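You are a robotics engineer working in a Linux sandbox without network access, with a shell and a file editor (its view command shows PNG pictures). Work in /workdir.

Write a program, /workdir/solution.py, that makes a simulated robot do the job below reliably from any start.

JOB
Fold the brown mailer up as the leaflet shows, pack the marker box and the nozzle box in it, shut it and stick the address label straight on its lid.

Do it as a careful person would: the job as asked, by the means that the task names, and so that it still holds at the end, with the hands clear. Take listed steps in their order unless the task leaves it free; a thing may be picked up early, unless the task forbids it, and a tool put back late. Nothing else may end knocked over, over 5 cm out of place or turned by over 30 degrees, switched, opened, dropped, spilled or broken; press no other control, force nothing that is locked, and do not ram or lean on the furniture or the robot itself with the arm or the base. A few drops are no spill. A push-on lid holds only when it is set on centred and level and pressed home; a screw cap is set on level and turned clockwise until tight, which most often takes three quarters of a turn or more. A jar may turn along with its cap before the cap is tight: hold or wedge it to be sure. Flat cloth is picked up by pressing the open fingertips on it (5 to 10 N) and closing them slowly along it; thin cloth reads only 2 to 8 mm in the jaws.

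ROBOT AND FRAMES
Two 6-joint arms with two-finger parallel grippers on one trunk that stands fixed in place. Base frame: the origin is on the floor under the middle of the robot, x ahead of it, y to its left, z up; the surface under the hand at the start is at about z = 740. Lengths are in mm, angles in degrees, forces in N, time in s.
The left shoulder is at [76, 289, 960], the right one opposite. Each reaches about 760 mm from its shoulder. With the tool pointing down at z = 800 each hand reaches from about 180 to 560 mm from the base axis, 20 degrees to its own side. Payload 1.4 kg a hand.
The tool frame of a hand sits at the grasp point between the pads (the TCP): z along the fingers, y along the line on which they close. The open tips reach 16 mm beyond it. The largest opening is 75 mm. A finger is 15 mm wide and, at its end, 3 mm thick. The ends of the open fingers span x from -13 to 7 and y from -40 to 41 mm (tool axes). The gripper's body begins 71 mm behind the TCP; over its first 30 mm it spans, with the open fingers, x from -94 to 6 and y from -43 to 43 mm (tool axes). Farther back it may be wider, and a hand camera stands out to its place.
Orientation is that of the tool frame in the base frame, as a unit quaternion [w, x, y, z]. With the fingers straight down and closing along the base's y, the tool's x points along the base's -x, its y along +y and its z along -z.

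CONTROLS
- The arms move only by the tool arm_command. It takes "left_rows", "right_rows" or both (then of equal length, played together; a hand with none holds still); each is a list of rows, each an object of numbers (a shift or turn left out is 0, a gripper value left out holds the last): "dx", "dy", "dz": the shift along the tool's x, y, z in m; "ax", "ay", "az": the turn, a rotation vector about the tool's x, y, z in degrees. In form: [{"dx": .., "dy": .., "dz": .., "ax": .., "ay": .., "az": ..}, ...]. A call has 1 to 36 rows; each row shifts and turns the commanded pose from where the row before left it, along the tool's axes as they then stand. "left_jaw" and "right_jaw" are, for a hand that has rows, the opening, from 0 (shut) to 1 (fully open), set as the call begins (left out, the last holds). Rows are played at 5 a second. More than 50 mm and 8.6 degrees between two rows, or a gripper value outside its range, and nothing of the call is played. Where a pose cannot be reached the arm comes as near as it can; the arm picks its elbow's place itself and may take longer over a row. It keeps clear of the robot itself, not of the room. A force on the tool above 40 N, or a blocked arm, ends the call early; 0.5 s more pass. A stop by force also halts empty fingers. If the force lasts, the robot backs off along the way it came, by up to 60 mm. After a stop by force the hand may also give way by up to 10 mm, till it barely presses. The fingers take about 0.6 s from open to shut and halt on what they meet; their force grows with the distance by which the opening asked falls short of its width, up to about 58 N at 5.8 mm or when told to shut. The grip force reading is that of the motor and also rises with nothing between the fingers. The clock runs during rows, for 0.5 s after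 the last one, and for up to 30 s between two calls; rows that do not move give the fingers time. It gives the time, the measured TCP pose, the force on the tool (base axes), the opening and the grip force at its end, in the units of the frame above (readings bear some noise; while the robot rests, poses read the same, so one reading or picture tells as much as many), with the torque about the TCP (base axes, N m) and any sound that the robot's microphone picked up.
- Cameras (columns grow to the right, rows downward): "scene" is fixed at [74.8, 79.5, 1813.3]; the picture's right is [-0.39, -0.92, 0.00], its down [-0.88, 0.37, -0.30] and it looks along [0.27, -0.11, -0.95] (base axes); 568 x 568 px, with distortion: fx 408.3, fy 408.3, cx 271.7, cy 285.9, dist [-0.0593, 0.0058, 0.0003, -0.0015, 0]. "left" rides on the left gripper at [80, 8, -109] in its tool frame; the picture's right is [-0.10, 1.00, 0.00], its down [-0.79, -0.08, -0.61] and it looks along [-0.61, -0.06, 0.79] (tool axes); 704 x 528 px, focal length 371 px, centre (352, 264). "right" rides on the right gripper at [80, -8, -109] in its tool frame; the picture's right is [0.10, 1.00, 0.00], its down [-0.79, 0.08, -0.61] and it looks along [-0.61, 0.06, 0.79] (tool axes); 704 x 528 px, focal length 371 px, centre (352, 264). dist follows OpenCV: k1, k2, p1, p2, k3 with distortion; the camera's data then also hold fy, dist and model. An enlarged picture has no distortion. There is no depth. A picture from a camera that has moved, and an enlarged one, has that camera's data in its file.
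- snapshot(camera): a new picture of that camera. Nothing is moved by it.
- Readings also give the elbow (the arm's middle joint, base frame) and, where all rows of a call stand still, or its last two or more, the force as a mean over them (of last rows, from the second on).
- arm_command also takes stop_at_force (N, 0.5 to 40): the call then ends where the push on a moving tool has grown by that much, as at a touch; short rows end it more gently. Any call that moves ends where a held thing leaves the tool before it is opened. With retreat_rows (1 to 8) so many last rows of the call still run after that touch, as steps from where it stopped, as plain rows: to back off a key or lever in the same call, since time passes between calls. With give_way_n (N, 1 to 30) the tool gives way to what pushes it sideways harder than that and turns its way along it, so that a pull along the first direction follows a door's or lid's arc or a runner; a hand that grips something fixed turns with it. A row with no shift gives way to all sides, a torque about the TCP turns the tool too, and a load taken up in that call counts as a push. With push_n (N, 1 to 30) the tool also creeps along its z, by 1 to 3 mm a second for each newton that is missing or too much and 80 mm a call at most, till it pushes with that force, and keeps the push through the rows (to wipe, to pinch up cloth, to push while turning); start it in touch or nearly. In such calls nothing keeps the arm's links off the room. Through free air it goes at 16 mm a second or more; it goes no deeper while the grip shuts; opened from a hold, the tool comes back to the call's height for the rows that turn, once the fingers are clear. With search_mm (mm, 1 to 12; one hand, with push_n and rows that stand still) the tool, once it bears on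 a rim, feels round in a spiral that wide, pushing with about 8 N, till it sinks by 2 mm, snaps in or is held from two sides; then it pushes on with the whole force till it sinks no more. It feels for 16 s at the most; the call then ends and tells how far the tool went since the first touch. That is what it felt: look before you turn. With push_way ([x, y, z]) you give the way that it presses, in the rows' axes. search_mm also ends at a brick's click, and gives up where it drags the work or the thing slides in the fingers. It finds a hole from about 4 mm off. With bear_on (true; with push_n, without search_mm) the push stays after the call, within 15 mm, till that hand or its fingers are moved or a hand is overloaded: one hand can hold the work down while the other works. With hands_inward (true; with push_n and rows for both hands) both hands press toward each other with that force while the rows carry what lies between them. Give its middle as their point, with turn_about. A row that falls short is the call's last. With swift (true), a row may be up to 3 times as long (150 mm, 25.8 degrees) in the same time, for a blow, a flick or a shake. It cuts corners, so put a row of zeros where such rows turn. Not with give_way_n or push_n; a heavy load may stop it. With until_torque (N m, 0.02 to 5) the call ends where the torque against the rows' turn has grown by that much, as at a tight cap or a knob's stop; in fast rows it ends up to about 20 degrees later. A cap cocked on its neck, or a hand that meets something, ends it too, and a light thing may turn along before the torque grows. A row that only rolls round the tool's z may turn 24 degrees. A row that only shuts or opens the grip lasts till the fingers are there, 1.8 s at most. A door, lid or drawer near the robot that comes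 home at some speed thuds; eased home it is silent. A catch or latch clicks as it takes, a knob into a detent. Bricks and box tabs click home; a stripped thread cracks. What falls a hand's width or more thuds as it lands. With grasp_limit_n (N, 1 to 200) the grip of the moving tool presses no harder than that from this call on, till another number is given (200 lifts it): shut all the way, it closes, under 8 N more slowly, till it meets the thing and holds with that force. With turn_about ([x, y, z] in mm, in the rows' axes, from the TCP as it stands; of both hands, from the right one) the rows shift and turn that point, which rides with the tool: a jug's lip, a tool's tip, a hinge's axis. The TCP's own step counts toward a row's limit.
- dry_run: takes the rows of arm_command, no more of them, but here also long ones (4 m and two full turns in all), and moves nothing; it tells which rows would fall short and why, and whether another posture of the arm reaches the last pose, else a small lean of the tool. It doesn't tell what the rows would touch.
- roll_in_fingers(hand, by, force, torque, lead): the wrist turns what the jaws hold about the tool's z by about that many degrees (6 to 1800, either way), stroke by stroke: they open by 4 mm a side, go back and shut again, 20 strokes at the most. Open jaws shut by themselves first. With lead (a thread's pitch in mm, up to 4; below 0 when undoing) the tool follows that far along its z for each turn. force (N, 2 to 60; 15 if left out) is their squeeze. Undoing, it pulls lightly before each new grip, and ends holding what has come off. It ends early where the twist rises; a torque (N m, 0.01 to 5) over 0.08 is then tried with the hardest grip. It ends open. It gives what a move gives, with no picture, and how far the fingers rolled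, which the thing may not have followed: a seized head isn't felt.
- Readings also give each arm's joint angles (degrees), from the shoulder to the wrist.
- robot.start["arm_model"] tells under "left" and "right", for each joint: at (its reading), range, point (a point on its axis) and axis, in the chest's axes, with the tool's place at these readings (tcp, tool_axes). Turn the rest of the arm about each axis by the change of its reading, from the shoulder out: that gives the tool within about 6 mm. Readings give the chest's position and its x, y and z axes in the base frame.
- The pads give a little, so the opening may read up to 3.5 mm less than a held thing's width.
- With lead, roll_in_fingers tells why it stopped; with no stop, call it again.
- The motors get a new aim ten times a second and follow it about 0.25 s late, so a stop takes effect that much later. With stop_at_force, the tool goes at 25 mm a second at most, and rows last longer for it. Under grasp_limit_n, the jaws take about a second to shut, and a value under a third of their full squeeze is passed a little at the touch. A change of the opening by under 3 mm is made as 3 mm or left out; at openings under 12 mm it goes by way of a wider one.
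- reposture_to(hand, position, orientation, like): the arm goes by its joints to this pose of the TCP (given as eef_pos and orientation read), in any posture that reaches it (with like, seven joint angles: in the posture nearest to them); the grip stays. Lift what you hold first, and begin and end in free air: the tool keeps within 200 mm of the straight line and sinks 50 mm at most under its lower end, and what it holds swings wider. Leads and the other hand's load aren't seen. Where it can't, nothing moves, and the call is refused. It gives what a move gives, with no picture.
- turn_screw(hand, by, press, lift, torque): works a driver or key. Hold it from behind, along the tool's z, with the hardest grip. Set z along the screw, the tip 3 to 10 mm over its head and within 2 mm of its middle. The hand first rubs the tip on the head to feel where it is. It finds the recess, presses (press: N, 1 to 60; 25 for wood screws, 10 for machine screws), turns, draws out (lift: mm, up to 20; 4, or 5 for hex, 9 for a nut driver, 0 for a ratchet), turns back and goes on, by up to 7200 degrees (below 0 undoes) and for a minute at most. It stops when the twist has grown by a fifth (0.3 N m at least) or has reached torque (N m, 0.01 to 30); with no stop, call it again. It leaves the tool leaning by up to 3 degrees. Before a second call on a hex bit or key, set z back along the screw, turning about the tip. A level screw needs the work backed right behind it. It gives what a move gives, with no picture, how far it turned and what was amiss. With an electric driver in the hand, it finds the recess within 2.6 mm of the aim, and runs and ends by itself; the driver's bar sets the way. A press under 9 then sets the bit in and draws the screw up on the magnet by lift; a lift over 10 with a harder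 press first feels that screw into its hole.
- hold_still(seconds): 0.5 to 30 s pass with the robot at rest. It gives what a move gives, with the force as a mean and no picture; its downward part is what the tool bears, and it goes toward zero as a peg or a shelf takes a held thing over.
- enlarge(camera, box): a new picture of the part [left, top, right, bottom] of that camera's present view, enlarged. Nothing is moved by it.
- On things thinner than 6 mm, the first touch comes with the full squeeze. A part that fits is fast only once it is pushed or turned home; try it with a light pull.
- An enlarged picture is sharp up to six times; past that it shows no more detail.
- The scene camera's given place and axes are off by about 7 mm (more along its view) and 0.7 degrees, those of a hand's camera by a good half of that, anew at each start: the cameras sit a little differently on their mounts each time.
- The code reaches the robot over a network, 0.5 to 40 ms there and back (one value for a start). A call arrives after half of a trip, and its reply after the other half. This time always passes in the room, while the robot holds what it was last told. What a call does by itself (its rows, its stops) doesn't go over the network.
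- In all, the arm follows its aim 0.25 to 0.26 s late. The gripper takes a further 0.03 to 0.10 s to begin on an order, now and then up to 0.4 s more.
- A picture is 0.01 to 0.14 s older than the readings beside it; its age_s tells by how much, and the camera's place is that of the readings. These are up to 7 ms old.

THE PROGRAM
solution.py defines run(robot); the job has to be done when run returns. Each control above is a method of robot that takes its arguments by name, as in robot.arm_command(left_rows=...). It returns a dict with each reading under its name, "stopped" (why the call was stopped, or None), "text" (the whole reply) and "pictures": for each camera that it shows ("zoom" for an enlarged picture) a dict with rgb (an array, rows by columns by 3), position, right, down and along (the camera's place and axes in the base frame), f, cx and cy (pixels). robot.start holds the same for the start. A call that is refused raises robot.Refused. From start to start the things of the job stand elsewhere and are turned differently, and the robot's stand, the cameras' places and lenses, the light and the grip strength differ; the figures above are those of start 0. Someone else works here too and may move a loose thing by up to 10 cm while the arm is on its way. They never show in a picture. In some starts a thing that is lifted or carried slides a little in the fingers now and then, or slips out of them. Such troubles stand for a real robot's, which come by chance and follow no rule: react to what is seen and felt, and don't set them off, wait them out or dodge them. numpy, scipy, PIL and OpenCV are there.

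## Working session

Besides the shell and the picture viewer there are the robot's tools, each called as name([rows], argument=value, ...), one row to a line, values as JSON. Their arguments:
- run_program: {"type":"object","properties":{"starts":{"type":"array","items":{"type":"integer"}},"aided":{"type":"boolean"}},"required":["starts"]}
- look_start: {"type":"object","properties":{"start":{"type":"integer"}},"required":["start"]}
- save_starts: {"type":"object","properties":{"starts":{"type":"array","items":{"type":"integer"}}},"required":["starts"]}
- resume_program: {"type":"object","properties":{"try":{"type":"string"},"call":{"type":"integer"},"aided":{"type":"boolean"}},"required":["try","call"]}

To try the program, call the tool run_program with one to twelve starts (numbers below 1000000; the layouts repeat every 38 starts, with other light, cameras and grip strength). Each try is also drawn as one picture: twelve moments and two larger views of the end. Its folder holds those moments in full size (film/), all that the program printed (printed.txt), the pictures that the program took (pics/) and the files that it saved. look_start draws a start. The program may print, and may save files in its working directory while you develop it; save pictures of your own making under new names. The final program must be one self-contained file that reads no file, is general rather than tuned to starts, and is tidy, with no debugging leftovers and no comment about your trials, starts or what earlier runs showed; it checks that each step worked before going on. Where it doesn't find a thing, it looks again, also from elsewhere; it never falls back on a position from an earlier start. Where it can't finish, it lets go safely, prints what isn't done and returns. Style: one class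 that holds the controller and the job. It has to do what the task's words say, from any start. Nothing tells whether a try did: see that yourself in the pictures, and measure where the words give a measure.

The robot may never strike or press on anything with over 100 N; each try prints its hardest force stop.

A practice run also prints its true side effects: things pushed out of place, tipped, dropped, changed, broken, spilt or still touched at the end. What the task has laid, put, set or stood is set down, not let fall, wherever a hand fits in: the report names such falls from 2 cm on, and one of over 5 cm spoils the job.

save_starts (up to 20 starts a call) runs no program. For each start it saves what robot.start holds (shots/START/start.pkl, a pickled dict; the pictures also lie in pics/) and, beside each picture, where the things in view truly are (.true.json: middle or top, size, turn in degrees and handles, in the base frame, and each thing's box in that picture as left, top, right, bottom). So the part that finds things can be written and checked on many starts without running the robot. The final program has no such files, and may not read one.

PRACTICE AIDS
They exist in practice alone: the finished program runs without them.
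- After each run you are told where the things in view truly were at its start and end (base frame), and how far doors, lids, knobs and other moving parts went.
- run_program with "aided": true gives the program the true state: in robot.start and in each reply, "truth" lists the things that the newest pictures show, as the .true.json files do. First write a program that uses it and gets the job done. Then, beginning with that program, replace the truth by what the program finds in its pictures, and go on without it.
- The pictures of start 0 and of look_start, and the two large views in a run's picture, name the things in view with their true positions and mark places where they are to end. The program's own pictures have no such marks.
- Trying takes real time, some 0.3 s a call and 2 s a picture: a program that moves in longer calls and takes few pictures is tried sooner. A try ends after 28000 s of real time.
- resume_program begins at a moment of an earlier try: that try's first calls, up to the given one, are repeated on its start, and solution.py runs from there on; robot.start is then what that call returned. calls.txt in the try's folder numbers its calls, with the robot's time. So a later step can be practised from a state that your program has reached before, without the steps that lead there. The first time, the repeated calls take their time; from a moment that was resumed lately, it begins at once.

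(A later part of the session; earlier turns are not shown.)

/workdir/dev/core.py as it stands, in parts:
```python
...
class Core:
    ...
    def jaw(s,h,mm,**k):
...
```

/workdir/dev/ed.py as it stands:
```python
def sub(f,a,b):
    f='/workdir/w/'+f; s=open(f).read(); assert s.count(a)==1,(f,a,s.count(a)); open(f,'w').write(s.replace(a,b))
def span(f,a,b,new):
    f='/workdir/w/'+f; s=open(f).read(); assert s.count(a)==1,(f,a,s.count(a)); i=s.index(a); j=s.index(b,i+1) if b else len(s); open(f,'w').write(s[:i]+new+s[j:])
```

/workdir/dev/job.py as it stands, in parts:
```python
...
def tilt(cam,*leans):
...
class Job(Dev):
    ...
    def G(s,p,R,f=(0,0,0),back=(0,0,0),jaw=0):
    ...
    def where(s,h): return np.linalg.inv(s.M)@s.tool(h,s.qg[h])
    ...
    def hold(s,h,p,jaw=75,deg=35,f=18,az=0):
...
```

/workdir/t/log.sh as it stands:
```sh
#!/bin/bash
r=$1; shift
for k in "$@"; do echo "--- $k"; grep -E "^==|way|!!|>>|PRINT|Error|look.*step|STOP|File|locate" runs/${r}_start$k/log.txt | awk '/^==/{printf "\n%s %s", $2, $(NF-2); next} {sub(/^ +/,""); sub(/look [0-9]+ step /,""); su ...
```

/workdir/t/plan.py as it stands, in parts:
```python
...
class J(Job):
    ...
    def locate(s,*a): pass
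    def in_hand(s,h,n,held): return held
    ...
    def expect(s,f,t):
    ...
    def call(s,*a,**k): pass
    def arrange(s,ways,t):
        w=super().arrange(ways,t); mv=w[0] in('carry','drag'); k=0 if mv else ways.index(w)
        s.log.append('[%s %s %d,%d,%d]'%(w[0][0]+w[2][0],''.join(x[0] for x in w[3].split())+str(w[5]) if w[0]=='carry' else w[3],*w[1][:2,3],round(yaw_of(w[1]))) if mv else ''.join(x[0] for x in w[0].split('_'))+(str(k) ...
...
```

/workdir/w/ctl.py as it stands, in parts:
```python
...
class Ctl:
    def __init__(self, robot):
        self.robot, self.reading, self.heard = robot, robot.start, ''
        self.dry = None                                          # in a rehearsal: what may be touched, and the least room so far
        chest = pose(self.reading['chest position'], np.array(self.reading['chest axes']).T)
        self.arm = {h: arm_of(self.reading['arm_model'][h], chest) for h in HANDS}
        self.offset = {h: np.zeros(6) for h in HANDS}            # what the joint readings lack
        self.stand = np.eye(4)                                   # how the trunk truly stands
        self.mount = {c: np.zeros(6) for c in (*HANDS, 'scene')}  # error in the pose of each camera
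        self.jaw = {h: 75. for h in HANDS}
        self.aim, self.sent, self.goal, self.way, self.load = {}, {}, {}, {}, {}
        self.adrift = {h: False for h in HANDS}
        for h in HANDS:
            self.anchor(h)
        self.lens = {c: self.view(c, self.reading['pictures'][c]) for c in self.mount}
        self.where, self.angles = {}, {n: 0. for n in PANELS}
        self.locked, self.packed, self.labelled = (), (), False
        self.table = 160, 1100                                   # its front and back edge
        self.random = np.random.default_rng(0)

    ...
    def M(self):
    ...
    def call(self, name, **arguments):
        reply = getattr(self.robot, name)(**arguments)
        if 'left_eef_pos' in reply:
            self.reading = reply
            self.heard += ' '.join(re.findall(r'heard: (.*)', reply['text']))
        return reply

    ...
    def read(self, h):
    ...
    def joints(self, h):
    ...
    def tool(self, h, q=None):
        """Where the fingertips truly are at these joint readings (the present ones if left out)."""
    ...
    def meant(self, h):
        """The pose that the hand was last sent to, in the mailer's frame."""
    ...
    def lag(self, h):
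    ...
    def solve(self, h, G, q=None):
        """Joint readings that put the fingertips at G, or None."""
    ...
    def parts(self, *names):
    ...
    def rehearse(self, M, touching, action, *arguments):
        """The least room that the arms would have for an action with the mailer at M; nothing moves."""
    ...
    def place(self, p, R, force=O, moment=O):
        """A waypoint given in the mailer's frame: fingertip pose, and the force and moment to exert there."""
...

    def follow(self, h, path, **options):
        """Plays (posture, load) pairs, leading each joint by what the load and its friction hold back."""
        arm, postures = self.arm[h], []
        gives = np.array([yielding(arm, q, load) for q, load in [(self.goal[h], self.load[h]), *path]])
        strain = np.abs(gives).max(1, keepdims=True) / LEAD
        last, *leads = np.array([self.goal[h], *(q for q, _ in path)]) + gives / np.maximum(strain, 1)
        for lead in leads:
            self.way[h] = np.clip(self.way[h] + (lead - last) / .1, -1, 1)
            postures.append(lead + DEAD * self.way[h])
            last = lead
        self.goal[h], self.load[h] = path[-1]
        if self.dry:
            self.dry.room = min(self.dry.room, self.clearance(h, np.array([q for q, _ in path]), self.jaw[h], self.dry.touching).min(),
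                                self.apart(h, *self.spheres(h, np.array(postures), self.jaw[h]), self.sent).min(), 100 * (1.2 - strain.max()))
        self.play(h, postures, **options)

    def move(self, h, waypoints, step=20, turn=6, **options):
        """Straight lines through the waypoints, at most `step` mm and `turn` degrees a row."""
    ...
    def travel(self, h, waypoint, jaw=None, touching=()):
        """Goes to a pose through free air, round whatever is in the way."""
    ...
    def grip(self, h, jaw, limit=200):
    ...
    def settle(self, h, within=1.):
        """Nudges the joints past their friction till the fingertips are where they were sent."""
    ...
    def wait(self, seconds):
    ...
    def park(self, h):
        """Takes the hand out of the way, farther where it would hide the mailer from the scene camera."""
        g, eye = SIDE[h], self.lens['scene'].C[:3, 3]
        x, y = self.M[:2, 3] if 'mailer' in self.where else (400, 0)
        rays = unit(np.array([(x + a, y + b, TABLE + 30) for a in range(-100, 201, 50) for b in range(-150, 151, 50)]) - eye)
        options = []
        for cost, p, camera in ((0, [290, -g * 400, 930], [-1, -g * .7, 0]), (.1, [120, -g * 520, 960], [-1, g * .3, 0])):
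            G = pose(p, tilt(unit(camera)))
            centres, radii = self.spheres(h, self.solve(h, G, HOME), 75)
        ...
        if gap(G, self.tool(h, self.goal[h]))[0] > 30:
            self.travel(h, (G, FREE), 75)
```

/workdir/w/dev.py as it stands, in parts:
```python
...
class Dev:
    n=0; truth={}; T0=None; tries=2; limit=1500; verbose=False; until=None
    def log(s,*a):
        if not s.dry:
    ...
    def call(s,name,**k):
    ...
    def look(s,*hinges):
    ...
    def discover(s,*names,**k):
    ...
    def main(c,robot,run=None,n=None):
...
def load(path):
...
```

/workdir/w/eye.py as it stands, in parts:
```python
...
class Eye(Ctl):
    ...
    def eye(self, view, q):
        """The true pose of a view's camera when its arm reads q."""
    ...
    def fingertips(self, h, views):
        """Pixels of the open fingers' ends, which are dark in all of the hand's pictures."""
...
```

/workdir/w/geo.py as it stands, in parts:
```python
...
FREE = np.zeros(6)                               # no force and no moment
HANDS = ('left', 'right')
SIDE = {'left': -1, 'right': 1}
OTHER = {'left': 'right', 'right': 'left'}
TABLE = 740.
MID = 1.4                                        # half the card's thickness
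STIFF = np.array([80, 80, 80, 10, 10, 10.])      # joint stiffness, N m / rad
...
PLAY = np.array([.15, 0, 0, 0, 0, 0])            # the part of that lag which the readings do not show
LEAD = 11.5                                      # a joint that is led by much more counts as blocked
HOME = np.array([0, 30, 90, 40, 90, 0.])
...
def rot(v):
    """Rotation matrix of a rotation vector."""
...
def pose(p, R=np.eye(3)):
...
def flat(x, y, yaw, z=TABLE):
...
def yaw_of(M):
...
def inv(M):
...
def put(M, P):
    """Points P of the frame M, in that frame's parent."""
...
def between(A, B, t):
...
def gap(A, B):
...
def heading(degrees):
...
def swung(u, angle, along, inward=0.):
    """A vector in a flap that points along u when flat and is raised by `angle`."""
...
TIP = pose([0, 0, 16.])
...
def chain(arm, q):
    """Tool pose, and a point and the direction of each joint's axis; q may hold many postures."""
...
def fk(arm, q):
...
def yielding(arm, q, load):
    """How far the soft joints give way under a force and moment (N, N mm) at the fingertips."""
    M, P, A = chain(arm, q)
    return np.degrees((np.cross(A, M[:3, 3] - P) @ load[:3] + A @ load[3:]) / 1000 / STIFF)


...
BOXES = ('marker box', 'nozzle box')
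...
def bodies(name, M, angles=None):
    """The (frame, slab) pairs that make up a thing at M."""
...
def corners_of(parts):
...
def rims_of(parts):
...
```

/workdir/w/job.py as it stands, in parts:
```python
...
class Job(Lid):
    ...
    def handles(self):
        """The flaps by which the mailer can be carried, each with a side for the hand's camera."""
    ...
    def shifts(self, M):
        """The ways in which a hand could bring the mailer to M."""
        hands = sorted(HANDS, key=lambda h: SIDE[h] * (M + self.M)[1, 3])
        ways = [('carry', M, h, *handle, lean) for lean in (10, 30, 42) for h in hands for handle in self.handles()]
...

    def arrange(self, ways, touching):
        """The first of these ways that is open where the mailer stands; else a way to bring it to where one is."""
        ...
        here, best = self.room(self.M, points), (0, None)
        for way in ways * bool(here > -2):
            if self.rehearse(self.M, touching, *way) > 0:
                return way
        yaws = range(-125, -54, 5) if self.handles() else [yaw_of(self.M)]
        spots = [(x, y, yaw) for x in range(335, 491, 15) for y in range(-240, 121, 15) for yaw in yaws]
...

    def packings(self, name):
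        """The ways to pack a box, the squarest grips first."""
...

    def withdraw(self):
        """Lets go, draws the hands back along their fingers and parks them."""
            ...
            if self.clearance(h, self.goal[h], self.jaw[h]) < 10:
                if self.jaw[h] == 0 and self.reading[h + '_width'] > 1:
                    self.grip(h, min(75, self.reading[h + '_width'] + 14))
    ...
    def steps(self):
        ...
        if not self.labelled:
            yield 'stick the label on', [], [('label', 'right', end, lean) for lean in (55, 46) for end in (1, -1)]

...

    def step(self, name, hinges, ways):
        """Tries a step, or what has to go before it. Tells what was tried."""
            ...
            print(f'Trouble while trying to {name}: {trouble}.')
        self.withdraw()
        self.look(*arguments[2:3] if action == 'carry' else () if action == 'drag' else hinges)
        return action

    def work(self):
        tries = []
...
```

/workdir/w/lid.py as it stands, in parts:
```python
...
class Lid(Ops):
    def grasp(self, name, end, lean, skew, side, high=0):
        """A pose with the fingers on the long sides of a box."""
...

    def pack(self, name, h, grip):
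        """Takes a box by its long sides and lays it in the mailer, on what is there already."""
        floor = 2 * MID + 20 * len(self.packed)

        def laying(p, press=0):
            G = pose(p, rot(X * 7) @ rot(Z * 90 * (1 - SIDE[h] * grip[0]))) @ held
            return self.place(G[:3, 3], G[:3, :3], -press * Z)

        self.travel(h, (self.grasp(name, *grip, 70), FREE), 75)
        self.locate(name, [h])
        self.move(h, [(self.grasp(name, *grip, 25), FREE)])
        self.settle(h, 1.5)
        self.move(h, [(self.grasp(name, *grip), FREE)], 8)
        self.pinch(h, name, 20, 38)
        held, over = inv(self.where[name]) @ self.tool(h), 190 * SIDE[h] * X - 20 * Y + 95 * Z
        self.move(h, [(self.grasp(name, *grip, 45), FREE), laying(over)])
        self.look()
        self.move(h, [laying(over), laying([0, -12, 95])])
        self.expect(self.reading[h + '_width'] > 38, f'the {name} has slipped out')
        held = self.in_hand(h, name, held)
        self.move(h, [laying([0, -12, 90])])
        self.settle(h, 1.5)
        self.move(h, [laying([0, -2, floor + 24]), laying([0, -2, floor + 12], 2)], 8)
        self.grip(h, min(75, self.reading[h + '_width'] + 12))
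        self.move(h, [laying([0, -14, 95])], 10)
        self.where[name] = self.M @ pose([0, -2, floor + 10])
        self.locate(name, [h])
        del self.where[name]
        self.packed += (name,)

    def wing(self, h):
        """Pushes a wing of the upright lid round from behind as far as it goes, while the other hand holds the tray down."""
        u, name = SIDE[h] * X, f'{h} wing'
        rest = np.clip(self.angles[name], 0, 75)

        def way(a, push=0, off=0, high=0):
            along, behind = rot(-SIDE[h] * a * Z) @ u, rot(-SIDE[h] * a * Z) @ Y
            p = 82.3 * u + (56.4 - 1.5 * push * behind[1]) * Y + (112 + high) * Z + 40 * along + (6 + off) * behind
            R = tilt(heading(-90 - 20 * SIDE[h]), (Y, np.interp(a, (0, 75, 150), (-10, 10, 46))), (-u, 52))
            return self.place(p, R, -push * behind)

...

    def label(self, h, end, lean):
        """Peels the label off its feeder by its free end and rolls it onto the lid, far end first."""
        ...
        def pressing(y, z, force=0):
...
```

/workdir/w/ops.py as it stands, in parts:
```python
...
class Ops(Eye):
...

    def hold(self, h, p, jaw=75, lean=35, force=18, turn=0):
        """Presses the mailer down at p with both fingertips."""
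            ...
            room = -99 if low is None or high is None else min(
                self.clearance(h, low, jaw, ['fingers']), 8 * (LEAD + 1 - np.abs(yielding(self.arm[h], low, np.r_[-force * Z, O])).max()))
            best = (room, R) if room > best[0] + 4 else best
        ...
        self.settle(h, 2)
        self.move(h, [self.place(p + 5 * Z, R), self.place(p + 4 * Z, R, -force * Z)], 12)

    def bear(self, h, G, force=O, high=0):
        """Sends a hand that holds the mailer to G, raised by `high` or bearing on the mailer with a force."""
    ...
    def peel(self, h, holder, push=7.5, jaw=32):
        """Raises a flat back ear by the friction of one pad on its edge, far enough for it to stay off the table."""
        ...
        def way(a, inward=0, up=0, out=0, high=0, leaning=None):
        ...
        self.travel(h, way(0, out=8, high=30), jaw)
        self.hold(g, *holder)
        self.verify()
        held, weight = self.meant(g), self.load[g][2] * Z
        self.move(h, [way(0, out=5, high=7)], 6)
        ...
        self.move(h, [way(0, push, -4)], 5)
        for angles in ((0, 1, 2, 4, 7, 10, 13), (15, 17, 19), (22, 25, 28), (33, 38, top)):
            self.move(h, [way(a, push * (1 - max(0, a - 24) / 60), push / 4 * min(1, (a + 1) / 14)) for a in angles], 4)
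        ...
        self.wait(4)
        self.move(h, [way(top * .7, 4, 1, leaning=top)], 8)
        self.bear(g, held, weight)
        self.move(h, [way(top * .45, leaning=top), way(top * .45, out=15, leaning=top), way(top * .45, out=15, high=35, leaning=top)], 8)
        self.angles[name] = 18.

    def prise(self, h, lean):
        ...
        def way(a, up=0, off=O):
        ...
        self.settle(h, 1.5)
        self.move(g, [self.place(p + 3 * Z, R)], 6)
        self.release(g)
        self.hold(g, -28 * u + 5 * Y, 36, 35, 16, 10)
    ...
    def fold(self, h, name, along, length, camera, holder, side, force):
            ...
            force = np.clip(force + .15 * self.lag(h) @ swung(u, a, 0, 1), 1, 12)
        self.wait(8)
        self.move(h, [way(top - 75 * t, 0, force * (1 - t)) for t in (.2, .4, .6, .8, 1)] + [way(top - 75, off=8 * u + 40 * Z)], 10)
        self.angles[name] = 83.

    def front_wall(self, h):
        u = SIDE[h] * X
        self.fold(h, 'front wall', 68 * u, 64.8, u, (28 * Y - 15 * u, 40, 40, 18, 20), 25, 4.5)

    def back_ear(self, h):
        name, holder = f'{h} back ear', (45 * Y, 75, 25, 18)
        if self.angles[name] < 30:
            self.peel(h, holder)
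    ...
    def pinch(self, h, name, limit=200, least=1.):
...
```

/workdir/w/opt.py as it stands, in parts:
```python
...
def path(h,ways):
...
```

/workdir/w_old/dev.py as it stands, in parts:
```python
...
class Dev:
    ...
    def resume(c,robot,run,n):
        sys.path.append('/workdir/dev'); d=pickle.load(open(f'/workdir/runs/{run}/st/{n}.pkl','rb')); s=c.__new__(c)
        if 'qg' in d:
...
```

```bash
cd /workdir && grep -hE ">>" runs/06[1-6]*/log.txt | cut -c1-150 | sort | uniq -c | sort -rn | head; grep -lE "blocked" runs/*/log.txt runs/*/printed.txt 2>/dev/null | tr '\n' ' '; cat > /tmp/b.py <<'E'
import sys; sys.path.insert(0,'/workdir/w')
from job import *
from dev import *
import ctl; ctl.LEAD=99
def case(tag,run,n,h,args,at,extra=O):
    s=Job.__new__(Job); s.__dict__=pickle.load(open(f'/workdir/runs/{run}/st/{n}.pkl','rb')); s.dry=SimpleNamespace(touching=('mailer','table'),room=99); s.reading={h+'_width':0}
    s.hold(h,*args); G=s.meant(h)
    if extra.any(): s.bear(h,G,s.load[h][2]*Z+extra)
    q=s.solve(h,s.M@pose(at,G[:3,:3])); A=fk(s.arm[h],s.sent[h])@inv(TIP); B=fk(s.arm[h],q)@inv(TIP)
    print(tag,'gap',np.round(gap(A,B),1),(A-B)[:3,3],'lead',s.sent[h]-q,'tau',np.radians(s.sent[h]-q)*STIFF)
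case('A marg','066_start0',55,'left',(45*Y,75,25,18),[-3.3,37.6,-1.9])
case('B blk ','065_start0',55,'left',(45*Y,75,25,22),[-3.3,37.6,-1.9])
case('C marg','065_start35',55,'left',(12*X+38*Y,30,40,24,10),[3.6,30.2,-7.1],-2.1*Y)
case('C pass','065_start35',55,'left',(12*X+38*Y,30,40,24,10),[3.6,30.2,-7.1])
case('D pass','065_start13',155,'left',(12*X+38*Y,30,40,24,10),[7,28,-3],-2.1*Y)
case('F pass','066_start25',55,'left',(45*Y,75,25,18),[-7.4,37.6,.4])
case('G pass','066_start35',217,'left',(28*Y-15*X,40,40,18,20),[-18.4,21.6,-3.3])
E
python /tmp/b.py
```

```text
      1   >> 85 stopped in row 4 (left hand): the force on the tool passed its limit at 40 N (the readings are from after the stop); the commanded pose is now
      1   >> 81 stopped in row 1 (left hand): the arm was blocked (hand on something outside); the commanded pose is now the measured one
      1   >> 80 stopped in row 11 (left hand): the arm was blocked (hand on something outside); the commanded pose is now the measured one
      1   >> 77 stopped in row 8 (left hand): the arm was blocked (hand on something outside); the commanded pose is now the measured one
      1   >> 77 stopped in row 5 (right hand): the arm was blocked (hand on something outside); the commanded pose is now the measured one
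      1   >> 77 stopped in row 5 (left hand): the arm was blocked (hand on something outside); the commanded pose is now the measured one
      1   >> 76 right hand out of reach, approached as far as the arm can: row 1 (row 1: the arm would meet the other arm; short by 6.0 mm and 1.0 degrees)
      1   >> 75 right hand out of reach, approached as far as the arm can: row 15 (row 15: the arm would meet the other arm; short by 3.0 mm and 1.0 degrees)
      1   >> 66 stopped in row 4 (left hand): the force on the tool passed its limit at 40 N (the readings are from after the stop); the commanded pose is now
      1   >> 64 stopped in row 11 (left hand): the arm was blocked (hand on something outside); the commanded pose is now the measured one
runs/064_start0/log.txt runs/064_start35/log.txt runs/064_start6/log.txt runs/065_start0/log.txt runs/065_start35/log.txt runs/066_start0/log.txt A marg gap [135.1  22.7] [ -51.1   74.  -100.8] lead [ 0.5 10.2 -0.9 12.   7.   0.6] tau [ 0.7 14.2 -1.2  2.1  1.2  0.1]
B blk  gap [162.8  27.3] [ -63.5   93.1 -117.5] lead [ 0.5 11.8  0.1 13.8  8.5  0.6] tau [ 0.7 16.5  0.1  2.4  1.5  0.1]
C marg gap [148.5  29.1] [-89.2  76.3 -91. ] lead [ 1.3 10.   1.5 15.2  9.6  1.4] tau [ 1.7 14.   2.1  2.7  1.7  0.2]
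C pass gap [139.1  26.6] [-71.1  76.5 -91.9] lead [ 0.7  9.8  1.  12.9 11.8  0.5] tau [ 1.  13.7  1.4  2.2  2.1  0.1]
D pass gap [121.8  23.9] [-79.   59.4 -71.3] lead [ 0.8  9.5  1.3 11.1  8.7  1. ] tau [ 1.1 13.2  1.8  1.9  1.5  0.2]
F pass gap [91.7 13.5] [-39.8  27.9 -77.8] lead [ 0.8 12.6 -7.2  7.5  4.1 -0.1] tau [  1.1  17.6 -10.    1.3   0.7  -0. ]
G pass gap [110.8  18.6] [-39.5  51.2 -89.9] lead [ 0.7 10.4 -3.1  7.9 10.   0.7] tau [ 0.9 14.6 -4.3  1.4  1.7  0.1]
```

```bash
cd /workdir
python - <<'E'
import sys; sys.path.insert(0,'/workdir/dev')
from ed import *
sub('ctl.py','''    def follow(self, h, path, **options):
        """Plays (posture, load) pairs, leading each joint by what the load and its friction hold back."""''','''    def follow(self, h, path, firm=False, **options):
        """Plays (posture, load) pairs, leading each joint by what the load and its friction hold back.
        If `firm`, the lead against friction keeps its direction, so that a hand that presses on something goes on pressing."""''')
sub('ctl.py',"self.way[h] + (lead - last) / .1, -1, 1)","self.way[h] + (lead - last) / .1 * (not firm), -1, 1)")
sub('ops.py',"def hold(self, h, p, jaw=75, lean=35, force=18, turn=0):","def hold(self, h, p, jaw=75, lean=35, force=15, turn=0, against=O):")
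sub('ops.py',"self.place(p + 4 * Z, R, -force * Z)], 12)","self.place(p + 4 * Z, R, against - force * Z)], 12)")
span('ops.py',"        self.hold(g, *holder)\n        self.verify()\n        held","        for angles in ((0, 1","""        self.hold(g, *holder, against=u * push / 4)
        self.verify()
        self.move(h, [way(0, out=5, high=7)], 6)
        self.settle(h)
        self.move(h, [way(0, 0, -2, 3), way(0, 0, -4, 3)], 4)
        self.move(h, [way(0, 5, -4), way(0, push, -4)], 4, firm=True)
""")
sub('ops.py',"""        self.move(h, [way(top * .7, 4, 1, leaning=top)], 8)
        self.bear(g, held, weight)
        self.move(h, [way(top * .45, leaning=top), way(top * .45, out=15, leaning=top), way(top * .45, out=15, high=35, leaning=top)], 8)
        self.angles[name] = 18.""","""        self.move(h, [way(top * .7, 4, 1, leaning=top)] + [way(top * .45, out=out, high=high, leaning=top) for out, high in ((0, 0), (15, 0), (15, 35))], 8)
        self.angles[name] = 22.""")
sub('ops.py',"""        self.move(g, [self.place(p + 3 * Z, R)], 6)
""","""        for high in (24, 16, 9, 3):
            if self.lag(g)[2] > -6:
                self.move(g, [self.place(p + high * Z, R)], 6)
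""")
sub('ops.py',"(28 * Y - 15 * u, 40, 40, 18, 20)","(35 * Y - 15 * u, 16, 40, 16, 20)")
sub('ops.py',"(45 * Y, 75, 25, 18)\n        if self.angles[name] < 30:","(45 * Y, 75, 25, 15, 0)\n        if self.angles[name] < 14:")
sub('ops.py',"""        self.wait(8)
        self.move(h, [way(top - 75 * t""","""        self.wait(8)
        self.angles[name] = 83. if self.lag(h) @ swung(u, top, 0, 1) < 7.5 else 68.
        self.move(h, [way(top - 75 * t""")
sub('ops.py',"""[way(top - 75, off=8 * u + 40 * Z)], 10)
        self.angles[name] = 83.
""","""[way(top - 75, off=8 * u + 40 * Z)], 10)
""")
sub('job.py',"""        for way in ways * bool(here > -2):
            if self.rehearse(self.M, touching, *way) > 0:
                return way
""","""        for way in ways * bool(here > -5):
            if self.rehearse(self.M, touching, *way) > -5 * self.shifted:
                return way
""")
sub('job.py',"        self.withdraw()\n        self.look(","        self.shifted = action in ('carry', 'drag')\n        self.withdraw()\n        self.look(")
sub('ctl.py',"self.locked, self.packed, self.labelled = (), (), False","self.locked, self.packed, self.labelled, self.shifted = (), (), False, False")
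sub('dev.py',"    n=0; truth={};","    shifted=False; n=0; truth={};")
E
cat > solution.py <<'E'
import os; os.environ['OPENBLAS_NUM_THREADS']='1'
import sys; sys.path.insert(0,'/workdir/w')
from job import *
from dev import *
import ctl
cv2.setNumThreads(1)
class J(Dev,Job):
    verbose=True; limit=1200; until=None
    def verify(s): pass
    def work(s):
        s.peel('right',(45*Y,75,25,15,0)); s.withdraw(); s.verbose=False; ctl.LEAD=99
        for h,cam,lean,fx in (('left',-X,35,0),('left',heading(150),45,0),('right',-Y,5,0),('right',-Y,45,0)):
            R=tilt(cam,(-cam,lean)); p=np.array([0,150,0.])
            try:
                s.travel(h,s.place(p+35*Z,R),40); s.move(h,[s.place(p+4*Z,R),s.place(p+4*Z,R,-10*Z)])
                for f in range(12,38,2):
                    s.move(h,[s.place(p+4*Z,R,-f*Z)]); q=s.joints(h); A=fk(s.arm[h],s.sent[h])@inv(TIP); B=s.read(h)@inv(TIP)
                    s.log(f,np.round(gap(A,B),1),s.sent[h]-q,np.array(s.reading[h+'_contact_force']))
            except RuntimeError as e: s.log('X',e)
            s.withdraw()
def run(robot): J.main(robot,'066_start13',55)
E
```

```text
(no output)
```

resume_program(try="066_start13", call=55, aided=true)

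```text
start 13: the program ran to its end; ended at 183 s after 52 calls; force stops 0; side effects: none; picture: runs/067_start13/film.png
truly, at the start (base frame, mm): brown mailer middle [287.0, 113.0, 741.0], turned -102.0 degrees; marker box middle [345.0, 510.0, 758.0], turned -28.0 degrees; brown mailer inside top [291.0, 112.0, 743.0], turned -102.0 degrees; nozzle box middle [419.0, 471.0, 758.0], turned -28.0 degrees; address label middle [417.0, -276.0, 815.0], turned -60.0 degrees; brown mailer right outer wall middle [260.0, -10.0, 741.0], turned to -0.0 degrees (shut 90.0, open 0.0); brown mailer right wall top middle [252.0, -45.0, 741.0], turned to 0.0 degrees (shut 90.0, open 0.0); brown mailer right back ear middle [348.0, -18.0, 741.0], turned to 0.0 degrees (shut 90.0, open 0.0); brown mailer right inner wall middle [244.0, -79.0, 741.0], turned to 0.0 degrees (shut 90.0, open 0.0); brown mailer right front ear middle [176.0, 20.0, 741.0], turned to -0.0 degrees (shut 90.0, open 0.0); brown mailer back wall middle [374.0, 94.0, 741.0], turned to -0.0 degrees (shut 90.0, open 0.0); brown mailer front wall middle [200.0, 132.0, 741.0], turned to 0.0 degrees (shut 90.0, open 0.0); brown mailer right lid wing middle [436.0, -28.0, 741.0], turned to 0.0 degrees (shut 90.0, open 0.0); brown mailer lid middle [459.0, 75.0, 741.0], turned to -0.0 degrees (shut 90.0, open 0.0); brown mailer left outer wall middle [314.0, 236.0, 741.0], turned to -0.0 degrees (shut 90.0, open 0.0); brown mailer left back ear middle [397.0, 207.0, 741.0], turned to 0.0 degrees (shut 90.0, open 0.0)
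truly, at the end (base frame, mm): brown mailer middle [286.0, 112.0, 742.0], turned -102.0 degrees; marker box middle [345.0, 510.0, 758.0], turned -28.0 degrees; brown mailer inside top [290.0, 112.0, 743.0], turned -102.0 degrees; nozzle box middle [419.0, 471.0, 758.0], turned -28.0 degrees; address label middle [417.0, -276.0, 815.0], turned -60.0 degrees; brown mailer left inner wall middle [329.0, 305.0, 742.0], turned to -0.0 degrees (shut 90.0, open 0.0); web order board middle [378.0, 482.0, 744.0], turned -28.0 degrees; brown mailer left wall top middle [321.0, 270.0, 742.0], turned to -0.0 degrees (shut 90.0, open 0.0); brown mailer left front ear middle [226.0, 244.0, 742.0], turned to 0.0 degrees (shut 90.0, open 0.0); brown mailer left outer wall middle [314.0, 235.0, 742.0], turned to 0.0 degrees (shut 90.0, open 0.0); label feeder middle [452.0, -256.0, 777.0], turned -60.0 degrees; brown mailer left back ear middle [397.0, 206.0, 742.0], turned to 0.1 degrees (shut 90.0, open 0.0); brown mailer front wall middle [200.0, 132.0, 742.0], turned to -0.0 degrees (shut 90.0, open 0.0); brown mailer left lid wing middle [482.0, 178.0, 742.0], turned to 0.6 degrees (shut 90.0, open 0.0); web order leaflet middle [645.0, 420.0, 873.0], turned -90.0 degrees; brown mailer right inner wall middle [244.0, -80.0, 742.0], turned to -0.0 degrees (shut 90.0, open 0.0)
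truly, parts that move: brown mailer right outer wall turns from 90 (shut) to 0 (open) degrees: -0 at the start, -0 to -0 on the way, 0 at the end; brown mailer right wall top turns from 90 (shut) to 0 (open) degrees: 0 at the start, 0 to 0 on the way, -0 at the end; brown mailer right back ear turns from 90 (shut) to 0 (open) degrees: 0 at the start, 0 to 60.4 on the way, 31.6 at the end; brown mailer right inner wall turns from 90 (shut) to 0 (open) degrees: 0 at the start, 0 to 0 on the way, -0 at the end; brown mailer right front ear turns from 90 (shut) to 0 (open) degrees: -0 at the start, -0 to -0 on the way, -0 at the end; brown mailer back wall turns from 90 (shut) to 0 (open) degrees: -0 at the start, -0.1 to -0 on the way, 0 at the end; brown mailer front wall turns from 90 (shut) to 0 (open) degrees: 0 at the start, 0 to 0 on the way, -0 at the end; brown mailer right lid wing turns from 90 (shut) to 0 (open) degrees: 0 at the start, 0 to 0.6 on the way, 0.6 at the end
```

```bash
cd /workdir; cut -c1-150 runs/067_start13/log.txt
```

```text
     58 hold 31 l at [-1.6 41.1 10.8] lag [1.6 3.9 1.2] w 75.0 lead 1.1
     61 hold 33 l at [-3.7 36.1 -0.1] lag [3.7 8.9 4.1] w 74.7 lead 4.0
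     62 peel 94 r at [132.6  81.2   9.9] lag [-1.4  0.8 -0.2] w 31.5 lead 0.9
     66 peel 96 r at [136.   78.4  -3.2] lag [-6.8  3.6  5.9] w 31.5 lead 1.3
     67 peel 97 r at [123.4  79.6  -1.3] lag [2.8 2.4 4. ] w 31.9 lead 6.0
     68 peel 99 r at [120.3  79.9  15.5] lag [ 4.6  2.1 -1.1] w 32.1 lead 8.4
     69 peel 99 r at [117.   78.4  23.2] lag [ 6.4  3.6 -2.8] w 32.1 lead 9.1
     70 peel 99 r at [110.3  78.3  36.3] lag [10.2  3.7 -7. ] w 31.9 lead 7.3
     71 peel 99 r at [100.   79.5  49.8] lag [12.8  2.5 -6.5] w 31.5 lead 3.2
     73 peel 102 r at [139.9  82.3  64.6] lag [-1.4 -0.3  0.3] w 31.5 lead 0.9
     74 lift 271 l at [-18.9  45.8  62.5] lag [ 1.6 -0.8 -1. ] w 75.0 lead 0.6
12 [52.4  8.2] [0.1 4.4 1.7 1.  3.8 0.3] [ 1.2  0.5 14.8]
14 [59.6  9.5] [0.1 4.9 2.  1.3 4.6 0.2] [-0.7  1.1 17.1]
16 [66.9 10.8] [0.1 5.4 2.4 1.4 5.3 0.3] [-1.2  0.4 17.5]
18 [74.1 12. ] [0.1 6.1 2.5 1.8 5.9 0.2] [-1.   0.4 19.5]
20 [80.9 13.2] [0.1 6.6 2.9 1.7 6.7 0.4] [-0.3  0.6 22.2]
22 [87.3 14.3] [0.1 7.2 3.  2.  7.3 0.4] [-1.4  0.5 24. ]
24 [93.7 15.6] [0.1 7.7 3.2 2.2 8.1 0.5] [-1.1  0.9 25.5]
26 [98.5 16.4] [0.  7.9 3.6 2.3 8.7 0.3] [-1.7  0.6 26.7]
28 [103.7  17.4] [-0.   8.2  3.9  2.3  9.4  0.5] [-3.1  0.7 27.7]
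30 [110.9  18.4] [ 0.1  8.7  4.5  2.2 10.   0.4] [-2.5  0.8 29. ]
32 [118.3  19.8] [ 0.   9.2  4.8  2.5 10.7  0.4] [-0.7  0.2 31.6]
34 [124.8  21.1] [-0.   9.8  4.9  2.8 11.5  0.4] [-2.3  0.3 32.8]
  >> 91 stopped in row 1 (left hand): the arm was blocked (hand on something outside); the commanded pose is now the measured one
X the left arm was stopped: stopped in row 1 (left hand): the arm was blocked (hand on something outside); the commanded pose is now the measured one
X the left hand cannot reach [431.  74. 775.]
X the right hand cannot reach [431.  74. 775.]
12 [81.3 12.8] [-0.1  4.8  3.   4.  -4.9 -0.2] [-1.3  1.7 13.4]
14 [92.3 14.7] [ 0.   5.4  3.3  4.6 -5.7 -0.2] [-1.2 -0.6 16.5]
16 [104.1  17.1] [ 0.1  6.5  3.   6.1 -6.5 -0.3] [-0.4  0.8 17.4]
18 [115.4  19.1] [ 0.   7.1  3.4  6.9 -7.5 -0.3] [ 0.   1.2 18.5]
20 [126.3  21. ] [-0.   7.7  3.8  7.5 -8.3 -0.4] [-0.8  0.  19.6]
22 [136.2  22.8] [-0.   8.3  4.2  8.  -9.1 -0.5] [-1.5 -1.3 22.2]
  >> 104 stopped in row 1 (right hand): the arm was blocked (hand on something outside); the commanded pose is now the measured one
X the right arm was stopped: stopped in row 1 (right hand): the arm was blocked (hand on something outside); the commanded pose is now the measured on
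```

```bash
cd /workdir
python - <<'E'
import sys; sys.path.insert(0,'/workdir/dev')
from ed import *
sub('geo.py',"LEAD = 11.5                                      # a joint that is led by much more counts as blocked","LEAD = 11.5, 115                                 # an arm counts as blocked if a joint, or its tool, is led by much more")
sub('geo.py','''    """How far the soft joints give way under a force and moment (N, N mm) at the fingertips."""
    M, P, A = chain(arm, q)
    return np.degrees((np.cross(A, M[:3, 3] - P) @ load[:3] + A @ load[3:]) / 1000 / STIFF)
''','''    """How far the soft joints give way under a force and moment (N, N mm) at the fingertips, and that as a share of LEAD."""
    M, P, A = chain(arm, q)
    levers = np.cross(A, M[:3, 3] - P)
    give = (levers @ load[:3] + A @ load[3:]) / 1000 / STIFF
    return np.degrees(give), max(np.degrees(np.abs(give).max()) / LEAD[0], np.linalg.norm(give @ levers) / LEAD[1])
''')
sub('ctl.py','''        gives = np.array([yielding(arm, q, load) for q, load in [(self.goal[h], self.load[h]), *path]])
        strain = np.abs(gives).max(1, keepdims=True) / LEAD
        last, *leads = np.array([self.goal[h], *(q for q, _ in path)]) + gives / np.maximum(strain, 1)
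''','''        gives, strain = map(np.array, zip(*(yielding(arm, q, load) for q, load in [(self.goal[h], self.load[h]), *path])))
        last, *leads = np.array([self.goal[h], *(q for q, _ in path)]) + gives / np.maximum(strain, 1)[:, None]
''')
sub('ops.py',"8 * (LEAD + 1 - np.abs(yielding(self.arm[h], low, np.r_[-force * Z, O])).max()))","60 * (1.1 - yielding(self.arm[h], low, np.r_[-force * Z, O])[1]))")
sub('ctl.py',"        reply = getattr(self.robot, name)(**arguments)\n","""        try:
            reply = getattr(self.robot, name)(**arguments)
        except self.robot.Refused as refusal:
            raise RuntimeError(f'the robot refused: {refusal}') from None
""")
sub('ctl.py',"self.locked, self.packed, self.labelled, self.shifted = (), (), False, False","""self.locked, self.packed, self.labelled, self.shifted = (), (), False, False
        self.peeled = None                                       # the grip in which the right hand holds the label""")
sub('dev.py',"    shifted=False; n=0;","    peeled=None; shifted=False; n=0;")
sub('ctl.py',"            self.travel(h, (G, FREE), 75)","            self.travel(h, (G, FREE), 0 if self.peeled and h == 'right' else 75)")
span('lid.py',"    def pack(self","    def wing(self",'''    def pack(self, name, h, grip):
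        """Takes a box by its long sides and lays it in the mailer, on what is there already."""
        self.travel(h, (self.grasp(name, *grip, 80), FREE), 75)
        self.locate(name, [h])
        source, above = self.where[name], self.grasp(name, *grip, 45)
        self.move(h, [(self.grasp(name, *grip, 25), FREE)])
        self.settle(h, 1.5)
        self.move(h, [(self.grasp(name, *grip), FREE)], 8)
        self.pinch(h, name, 20, 38)
        try:
            self.stow(name, h, above, rot(X * 7) @ rot(Z * 90 * (1 - SIDE[h] * grip[0])))
        except RuntimeError:
            self.where[name] = source
            if self.reading[h + '_width'] > 38 and not self.dry:
                self.travel(h, (above, FREE))
                self.move(h, [(self.grasp(name, *grip, 2), FREE)], 8)
            raise
        self.locate(name, [h])
        corners = put(inv(self.M), corners_of(self.parts(name)))
        self.expect((np.abs(corners[:, :2] - [0, 3]) < [80, 49]).all(), f'the {name} does not lie in the middle of the mailer')
        del self.where[name]
        self.packed += (name,)

    def stow(self, name, h, above, R):
        """Carries the box in the hand over the side wall and sets it down."""
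        held, floor = inv(self.where[name]) @ self.tool(h), 2 * MID + 20 * len(self.packed)
        over = 190 * SIDE[h] * X - 20 * Y + 95 * Z

        def way(p, press=0):
            G = pose(p, R) @ held
            return self.place(G[:3, 3], G[:3, :3], -press * Z)

        self.move(h, [(above, FREE), way(over)])
        self.look()
        self.move(h, [way(over), way([0, -12, 95])])
        self.expect(self.reading[h + '_width'] > 38, f'the {name} has slipped out')
        held = self.in_hand(h, name, held)
        self.move(h, [way([0, -12, 90])])
        self.settle(h, 1.5)
        self.move(h, [way([0, -2, floor + 24]), way([0, -2, floor + 12], 2)], 8)
        self.grip(h, min(75, self.reading[h + '_width'] + 12))
        self.move(h, [way([0, -14, 95])], 10)
        self.where[name] = self.M @ pose([0, -2, floor + 10])

''')
span('lid.py',"    def label(self",None,'''    def label(self, end, lean):
        if not self.peeled:
            self.take_label('right', end, lean)
        self.lay_label('right', end, lean - 9)

    def take_label(self, h, end, lean):
        """Peels the label off its feeder by its free end."""
        def way(y, z):
            return self.where['label'] @ pose(y * Y + z * Z + swung(Y, lean, self.jaw[h] / 2), tilt(end * X, (Y, lean))), FREE

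        self.jaw[h] = 40
        self.travel(h, way(-60, 40))
        self.locate('label', ['scene', h])
        self.move(h, [way(-53, 5), way(-46, -14)], 10)
        self.settle(h)
        self.move(h, [way(-30, -14), way(-29, 2), way(-21, 4)], 3)
        for self.jaw[h] in (27, 14):
            self.move(h, [way(-21, 4)], 4)
        self.jaw[h] = 0
        self.move(h, [way(-21, 4)] * 4, 2, grasp_limit_n=6)
        self.pinch(h, 'label', 6, .2)
        self.move(h, [way(.23 * n - 21, .64 * n) for n in (20, 35, 50, 64)] + [way(-6, 80), way(-30, 110)], 4)
        self.expect(self.reading[h + '_width'] > .2, 'the label has slipped out')
        self.peeled = end, lean

    def lay_label(self, h, end, lean):
        """Rolls the label onto the lid, far end first, while the other hand presses that end on; then dabs all of it down."""
        g, R = OTHER[h], tilt(end * X, (Y, lean))

        def way(n, high=0, back=0):
            return self.place(np.array([22, .34 * n - 23 - back, 66.5 + .75 * n + high]) + swung(Y, lean, self.jaw[h] / 2), R)

        def dab(x, y, high, force=0):
            return self.place([22 + x, y, 68 + high], tilt(-SIDE[h] * X, (SIDE[h] * X, 28)), -force * Z)

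        self.travel(h, way(67, 55))
        self.travel(g, dab(-20, 28, 85), 0)
        self.verify()
        self.move(h, [way(67, 45), way(67, 12)], 8)
        self.settle(h)
        self.move(h, [way(n) for n in (64, 45, 25, 8)], 4)
        self.move(g, [dab(0, 25, 12)])
        self.settle(g)
        self.move(g, [dab(0, 25, 2), dab(0, 25, 0, 8)], 6)
        self.jaw[h], self.peeled = 14, None
        self.move(h, [way(8)] * 2)
        self.move(h, [way(8, 3, 50), way(8, 50, 50)], 5)
        self.labelled = True
        self.park(h)
        self.move(g, [dab(0, 25, 14)], 8)
        self.jaw[g] = 12
        for y in (27, 0, -27):
            for x in (-13, 13):
                self.move(g, [dab(x, y, 14), dab(x, y, 2), dab(x, y, 0, 8), dab(x, y, 2), dab(x, y, 14)], 8)
''')
span('job.py',"    def arrange(self","    def packings(self",'''    def leeway(self, M, ways, later=()):
        """The room for the best of these ways with the mailer at M, but no more than there is for the best of the later ones."""
        rooms = []
        for action, *arguments in ways:
            rooms.append(self.rehearse(M, {'label': ('label', 'feeder'), 'pack': (*BOXES, 'board')}.get(action, ()), action, *arguments))
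        return min(max(rooms), self.leeway(M @ pose(-20 * Y), later)) if later and max(rooms) > -5 else max(rooms)

    def arrange(self, ways, later=()):
        """The first of these ways that is open where the mailer stands; else a way to bring it to where one is."""
        points = rims_of(bodies('mailer', np.eye(4), self.angles))[0, ::2]
        here, best = self.room(self.M, points), (0, None)
        for way in ways * bool(here > -5):
            if self.leeway(self.M, [way], later) > -5 * self.shifted:
                return way
        yaws = range(-125, -49, 5) if self.handles() else [yaw_of(self.M)]
        spots = [(x, y, yaw) for x in range(335, 491, 15) for y in range(-240, 121, 15) for yaw in yaws]
        spots.sort(key=lambda p: np.linalg.norm((np.array(p) - (395, 0, -90)) * (1.5, .6, 4)))
        tried = np.zeros((1, 3))
        for spot in spots:
            if np.linalg.norm((tried - spot) * (1, .6, 3), axis=1).min() < 16 + len(tried) / 5:
                continue
            M = flat(*spot)
            room = self.room(M, points)
            if room > best[0]:
                tried = np.r_[tried, [spot]]
                if min(self.room(between(self.M, M, t), points) for t in np.linspace(0, 1, 9)) > min(0, here) - 6:
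                    room = min(room, self.leeway(M, ways, later))
                    if room > best[0] and (way := next(self.shifts(M), None)):
                        best = room, way
            if best[0] > 10 - len(tried) / 6 and best[1] or len(tried) > 100:
                break
        self.expect(best[1] or later, 'there is no place for the mailer')
        return best[1] or self.arrange(ways)

''')
sub('job.py',"""        hands = sorted(HANDS, key=lambda h: SIDE[h] * (M + self.M)[1, 3])""","""        hands = ['left'] if self.peeled else sorted(HANDS, key=lambda h: SIDE[h] * (M + self.M)[1, 3])""")
sub('job.py',"""    def withdraw(self):""","""    def labellings(self):
        grips = [self.peeled] if self.peeled else [(end, lean) for lean in (55, 46) for end in (1, -1)]
        return [('label', *grip) for grip in grips]

    def withdraw(self):""")
sub('job.py',"if self.jaw[h] == 0 and self.reading[h + '_width'] > 1:","if self.jaw[h] == 0 and self.reading[h + '_width'] > .2 and not self.peeled:")
sub('job.py',"[('label', 'right', end, lean) for lean in (55, 46) for end in (1, -1)]","self.labellings()")
span('job.py',"    def step(self","    def work(self",'''    def refind(self, name):
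        """Looks all over the table for a box or the label that is not where it was."""
        self.discover(name, least=1)
        if name == 'label':
            self.where['feeder'] = self.where['label']
            return
        M = self.where[name]
        on = [(np.abs(put(inv(F), M[:3, 3])[:2]) < half).all() for F, half in ((self.M, (85, 55)), (self.where['board'], (110, 85)))]
        M[2, 3] = TABLE + 10 + (2 * MID + 20 * len(self.packed) if on[0] else 8 * on[1])

    def step(self, name, hinges, ways):
        """Tries a step, or what has to go before it. Tells what was tried."""
        action, arguments, lost = None, (), None
        try:
            self.expect(ways, 'it is out of reach')
            action, *arguments = self.arrange(ways, self.labellings() if ways[0][0] == 'shut' else ())
            getattr(self, action)(*arguments)
        except RuntimeError as trouble:
            print(f'Trouble while trying to {name}: {trouble}.')
            lost = arguments[0] if action == 'pack' else 'label' if action == 'label' and not (self.peeled or self.labelled) else None
        self.shifted = action in ('carry', 'drag')
        self.withdraw()
        self.look(*arguments[2:3] if action == 'carry' else () if action == 'drag' else hinges)
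        if lost:
            self.refind(lost)
        return action

''')
sub('dev.py',"    def arrange(s,ways,t):\n        t0=time.process_time(); w=super().arrange(ways,t)","    def arrange(s,*a):\n        t0=time.process_time(); w=super().arrange(*a)")
E
sed -i 's/def arrange(s,ways,t):/def arrange(s,ways,*t):/; s/w=super().arrange(ways,t);/w=super().arrange(ways,*t);/' t/plan.py
export OPENBLAS_NUM_THREADS=1 && (timeout 500 python t/plan.py 0 5 6 8 10 11 > /tmp/p1.txt 2>&1 & timeout 500 python t/plan.py 14 20 21 28 31 37 > /tmp/p2.txt 2>&1; wait); cat /tmp/p1.txt /tmp/p2.txt | sed 's/^\([0-9]*\) .* sw p/\1 p/'
```

```text
0 p p w w c [cr fw10 425,-75,-80] s l1 36s
5 p p w w c [cr fw10 425,-75,-80] s l1 40s
6 p p w w c [cr fw10 410,-75,-80] s l1 32s
8 p p w w c [cr fw10 425,-75,-80] s l1 36s
10 p p w w c [cr fw10 425,-75,-80] s l1 40s
11 p p w w c [cr fw10 425,-75,-80] s l1 37s
14 p p w w c [cr fw10 425,-75,-80] s l1 33s
20 p1 p1 [cr fw10 395,0,-90] w w c [cr fw10 410,-75,-80] s l1 33s
21 p p w w c [cr fw10 425,-75,-80] s l1 34s
28 p p w [cl fw10 395,0,-90] w c [cr fw10 425,-75,-80] s l1 54s
31 p p w [cl fw10 380,0,-80] w c s s FAIL Trouble while trying to stick the label on: there is no place for the mailer. 48s
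37 p p w w c [cr fw10 425,-75,-80] s l1 33s
```

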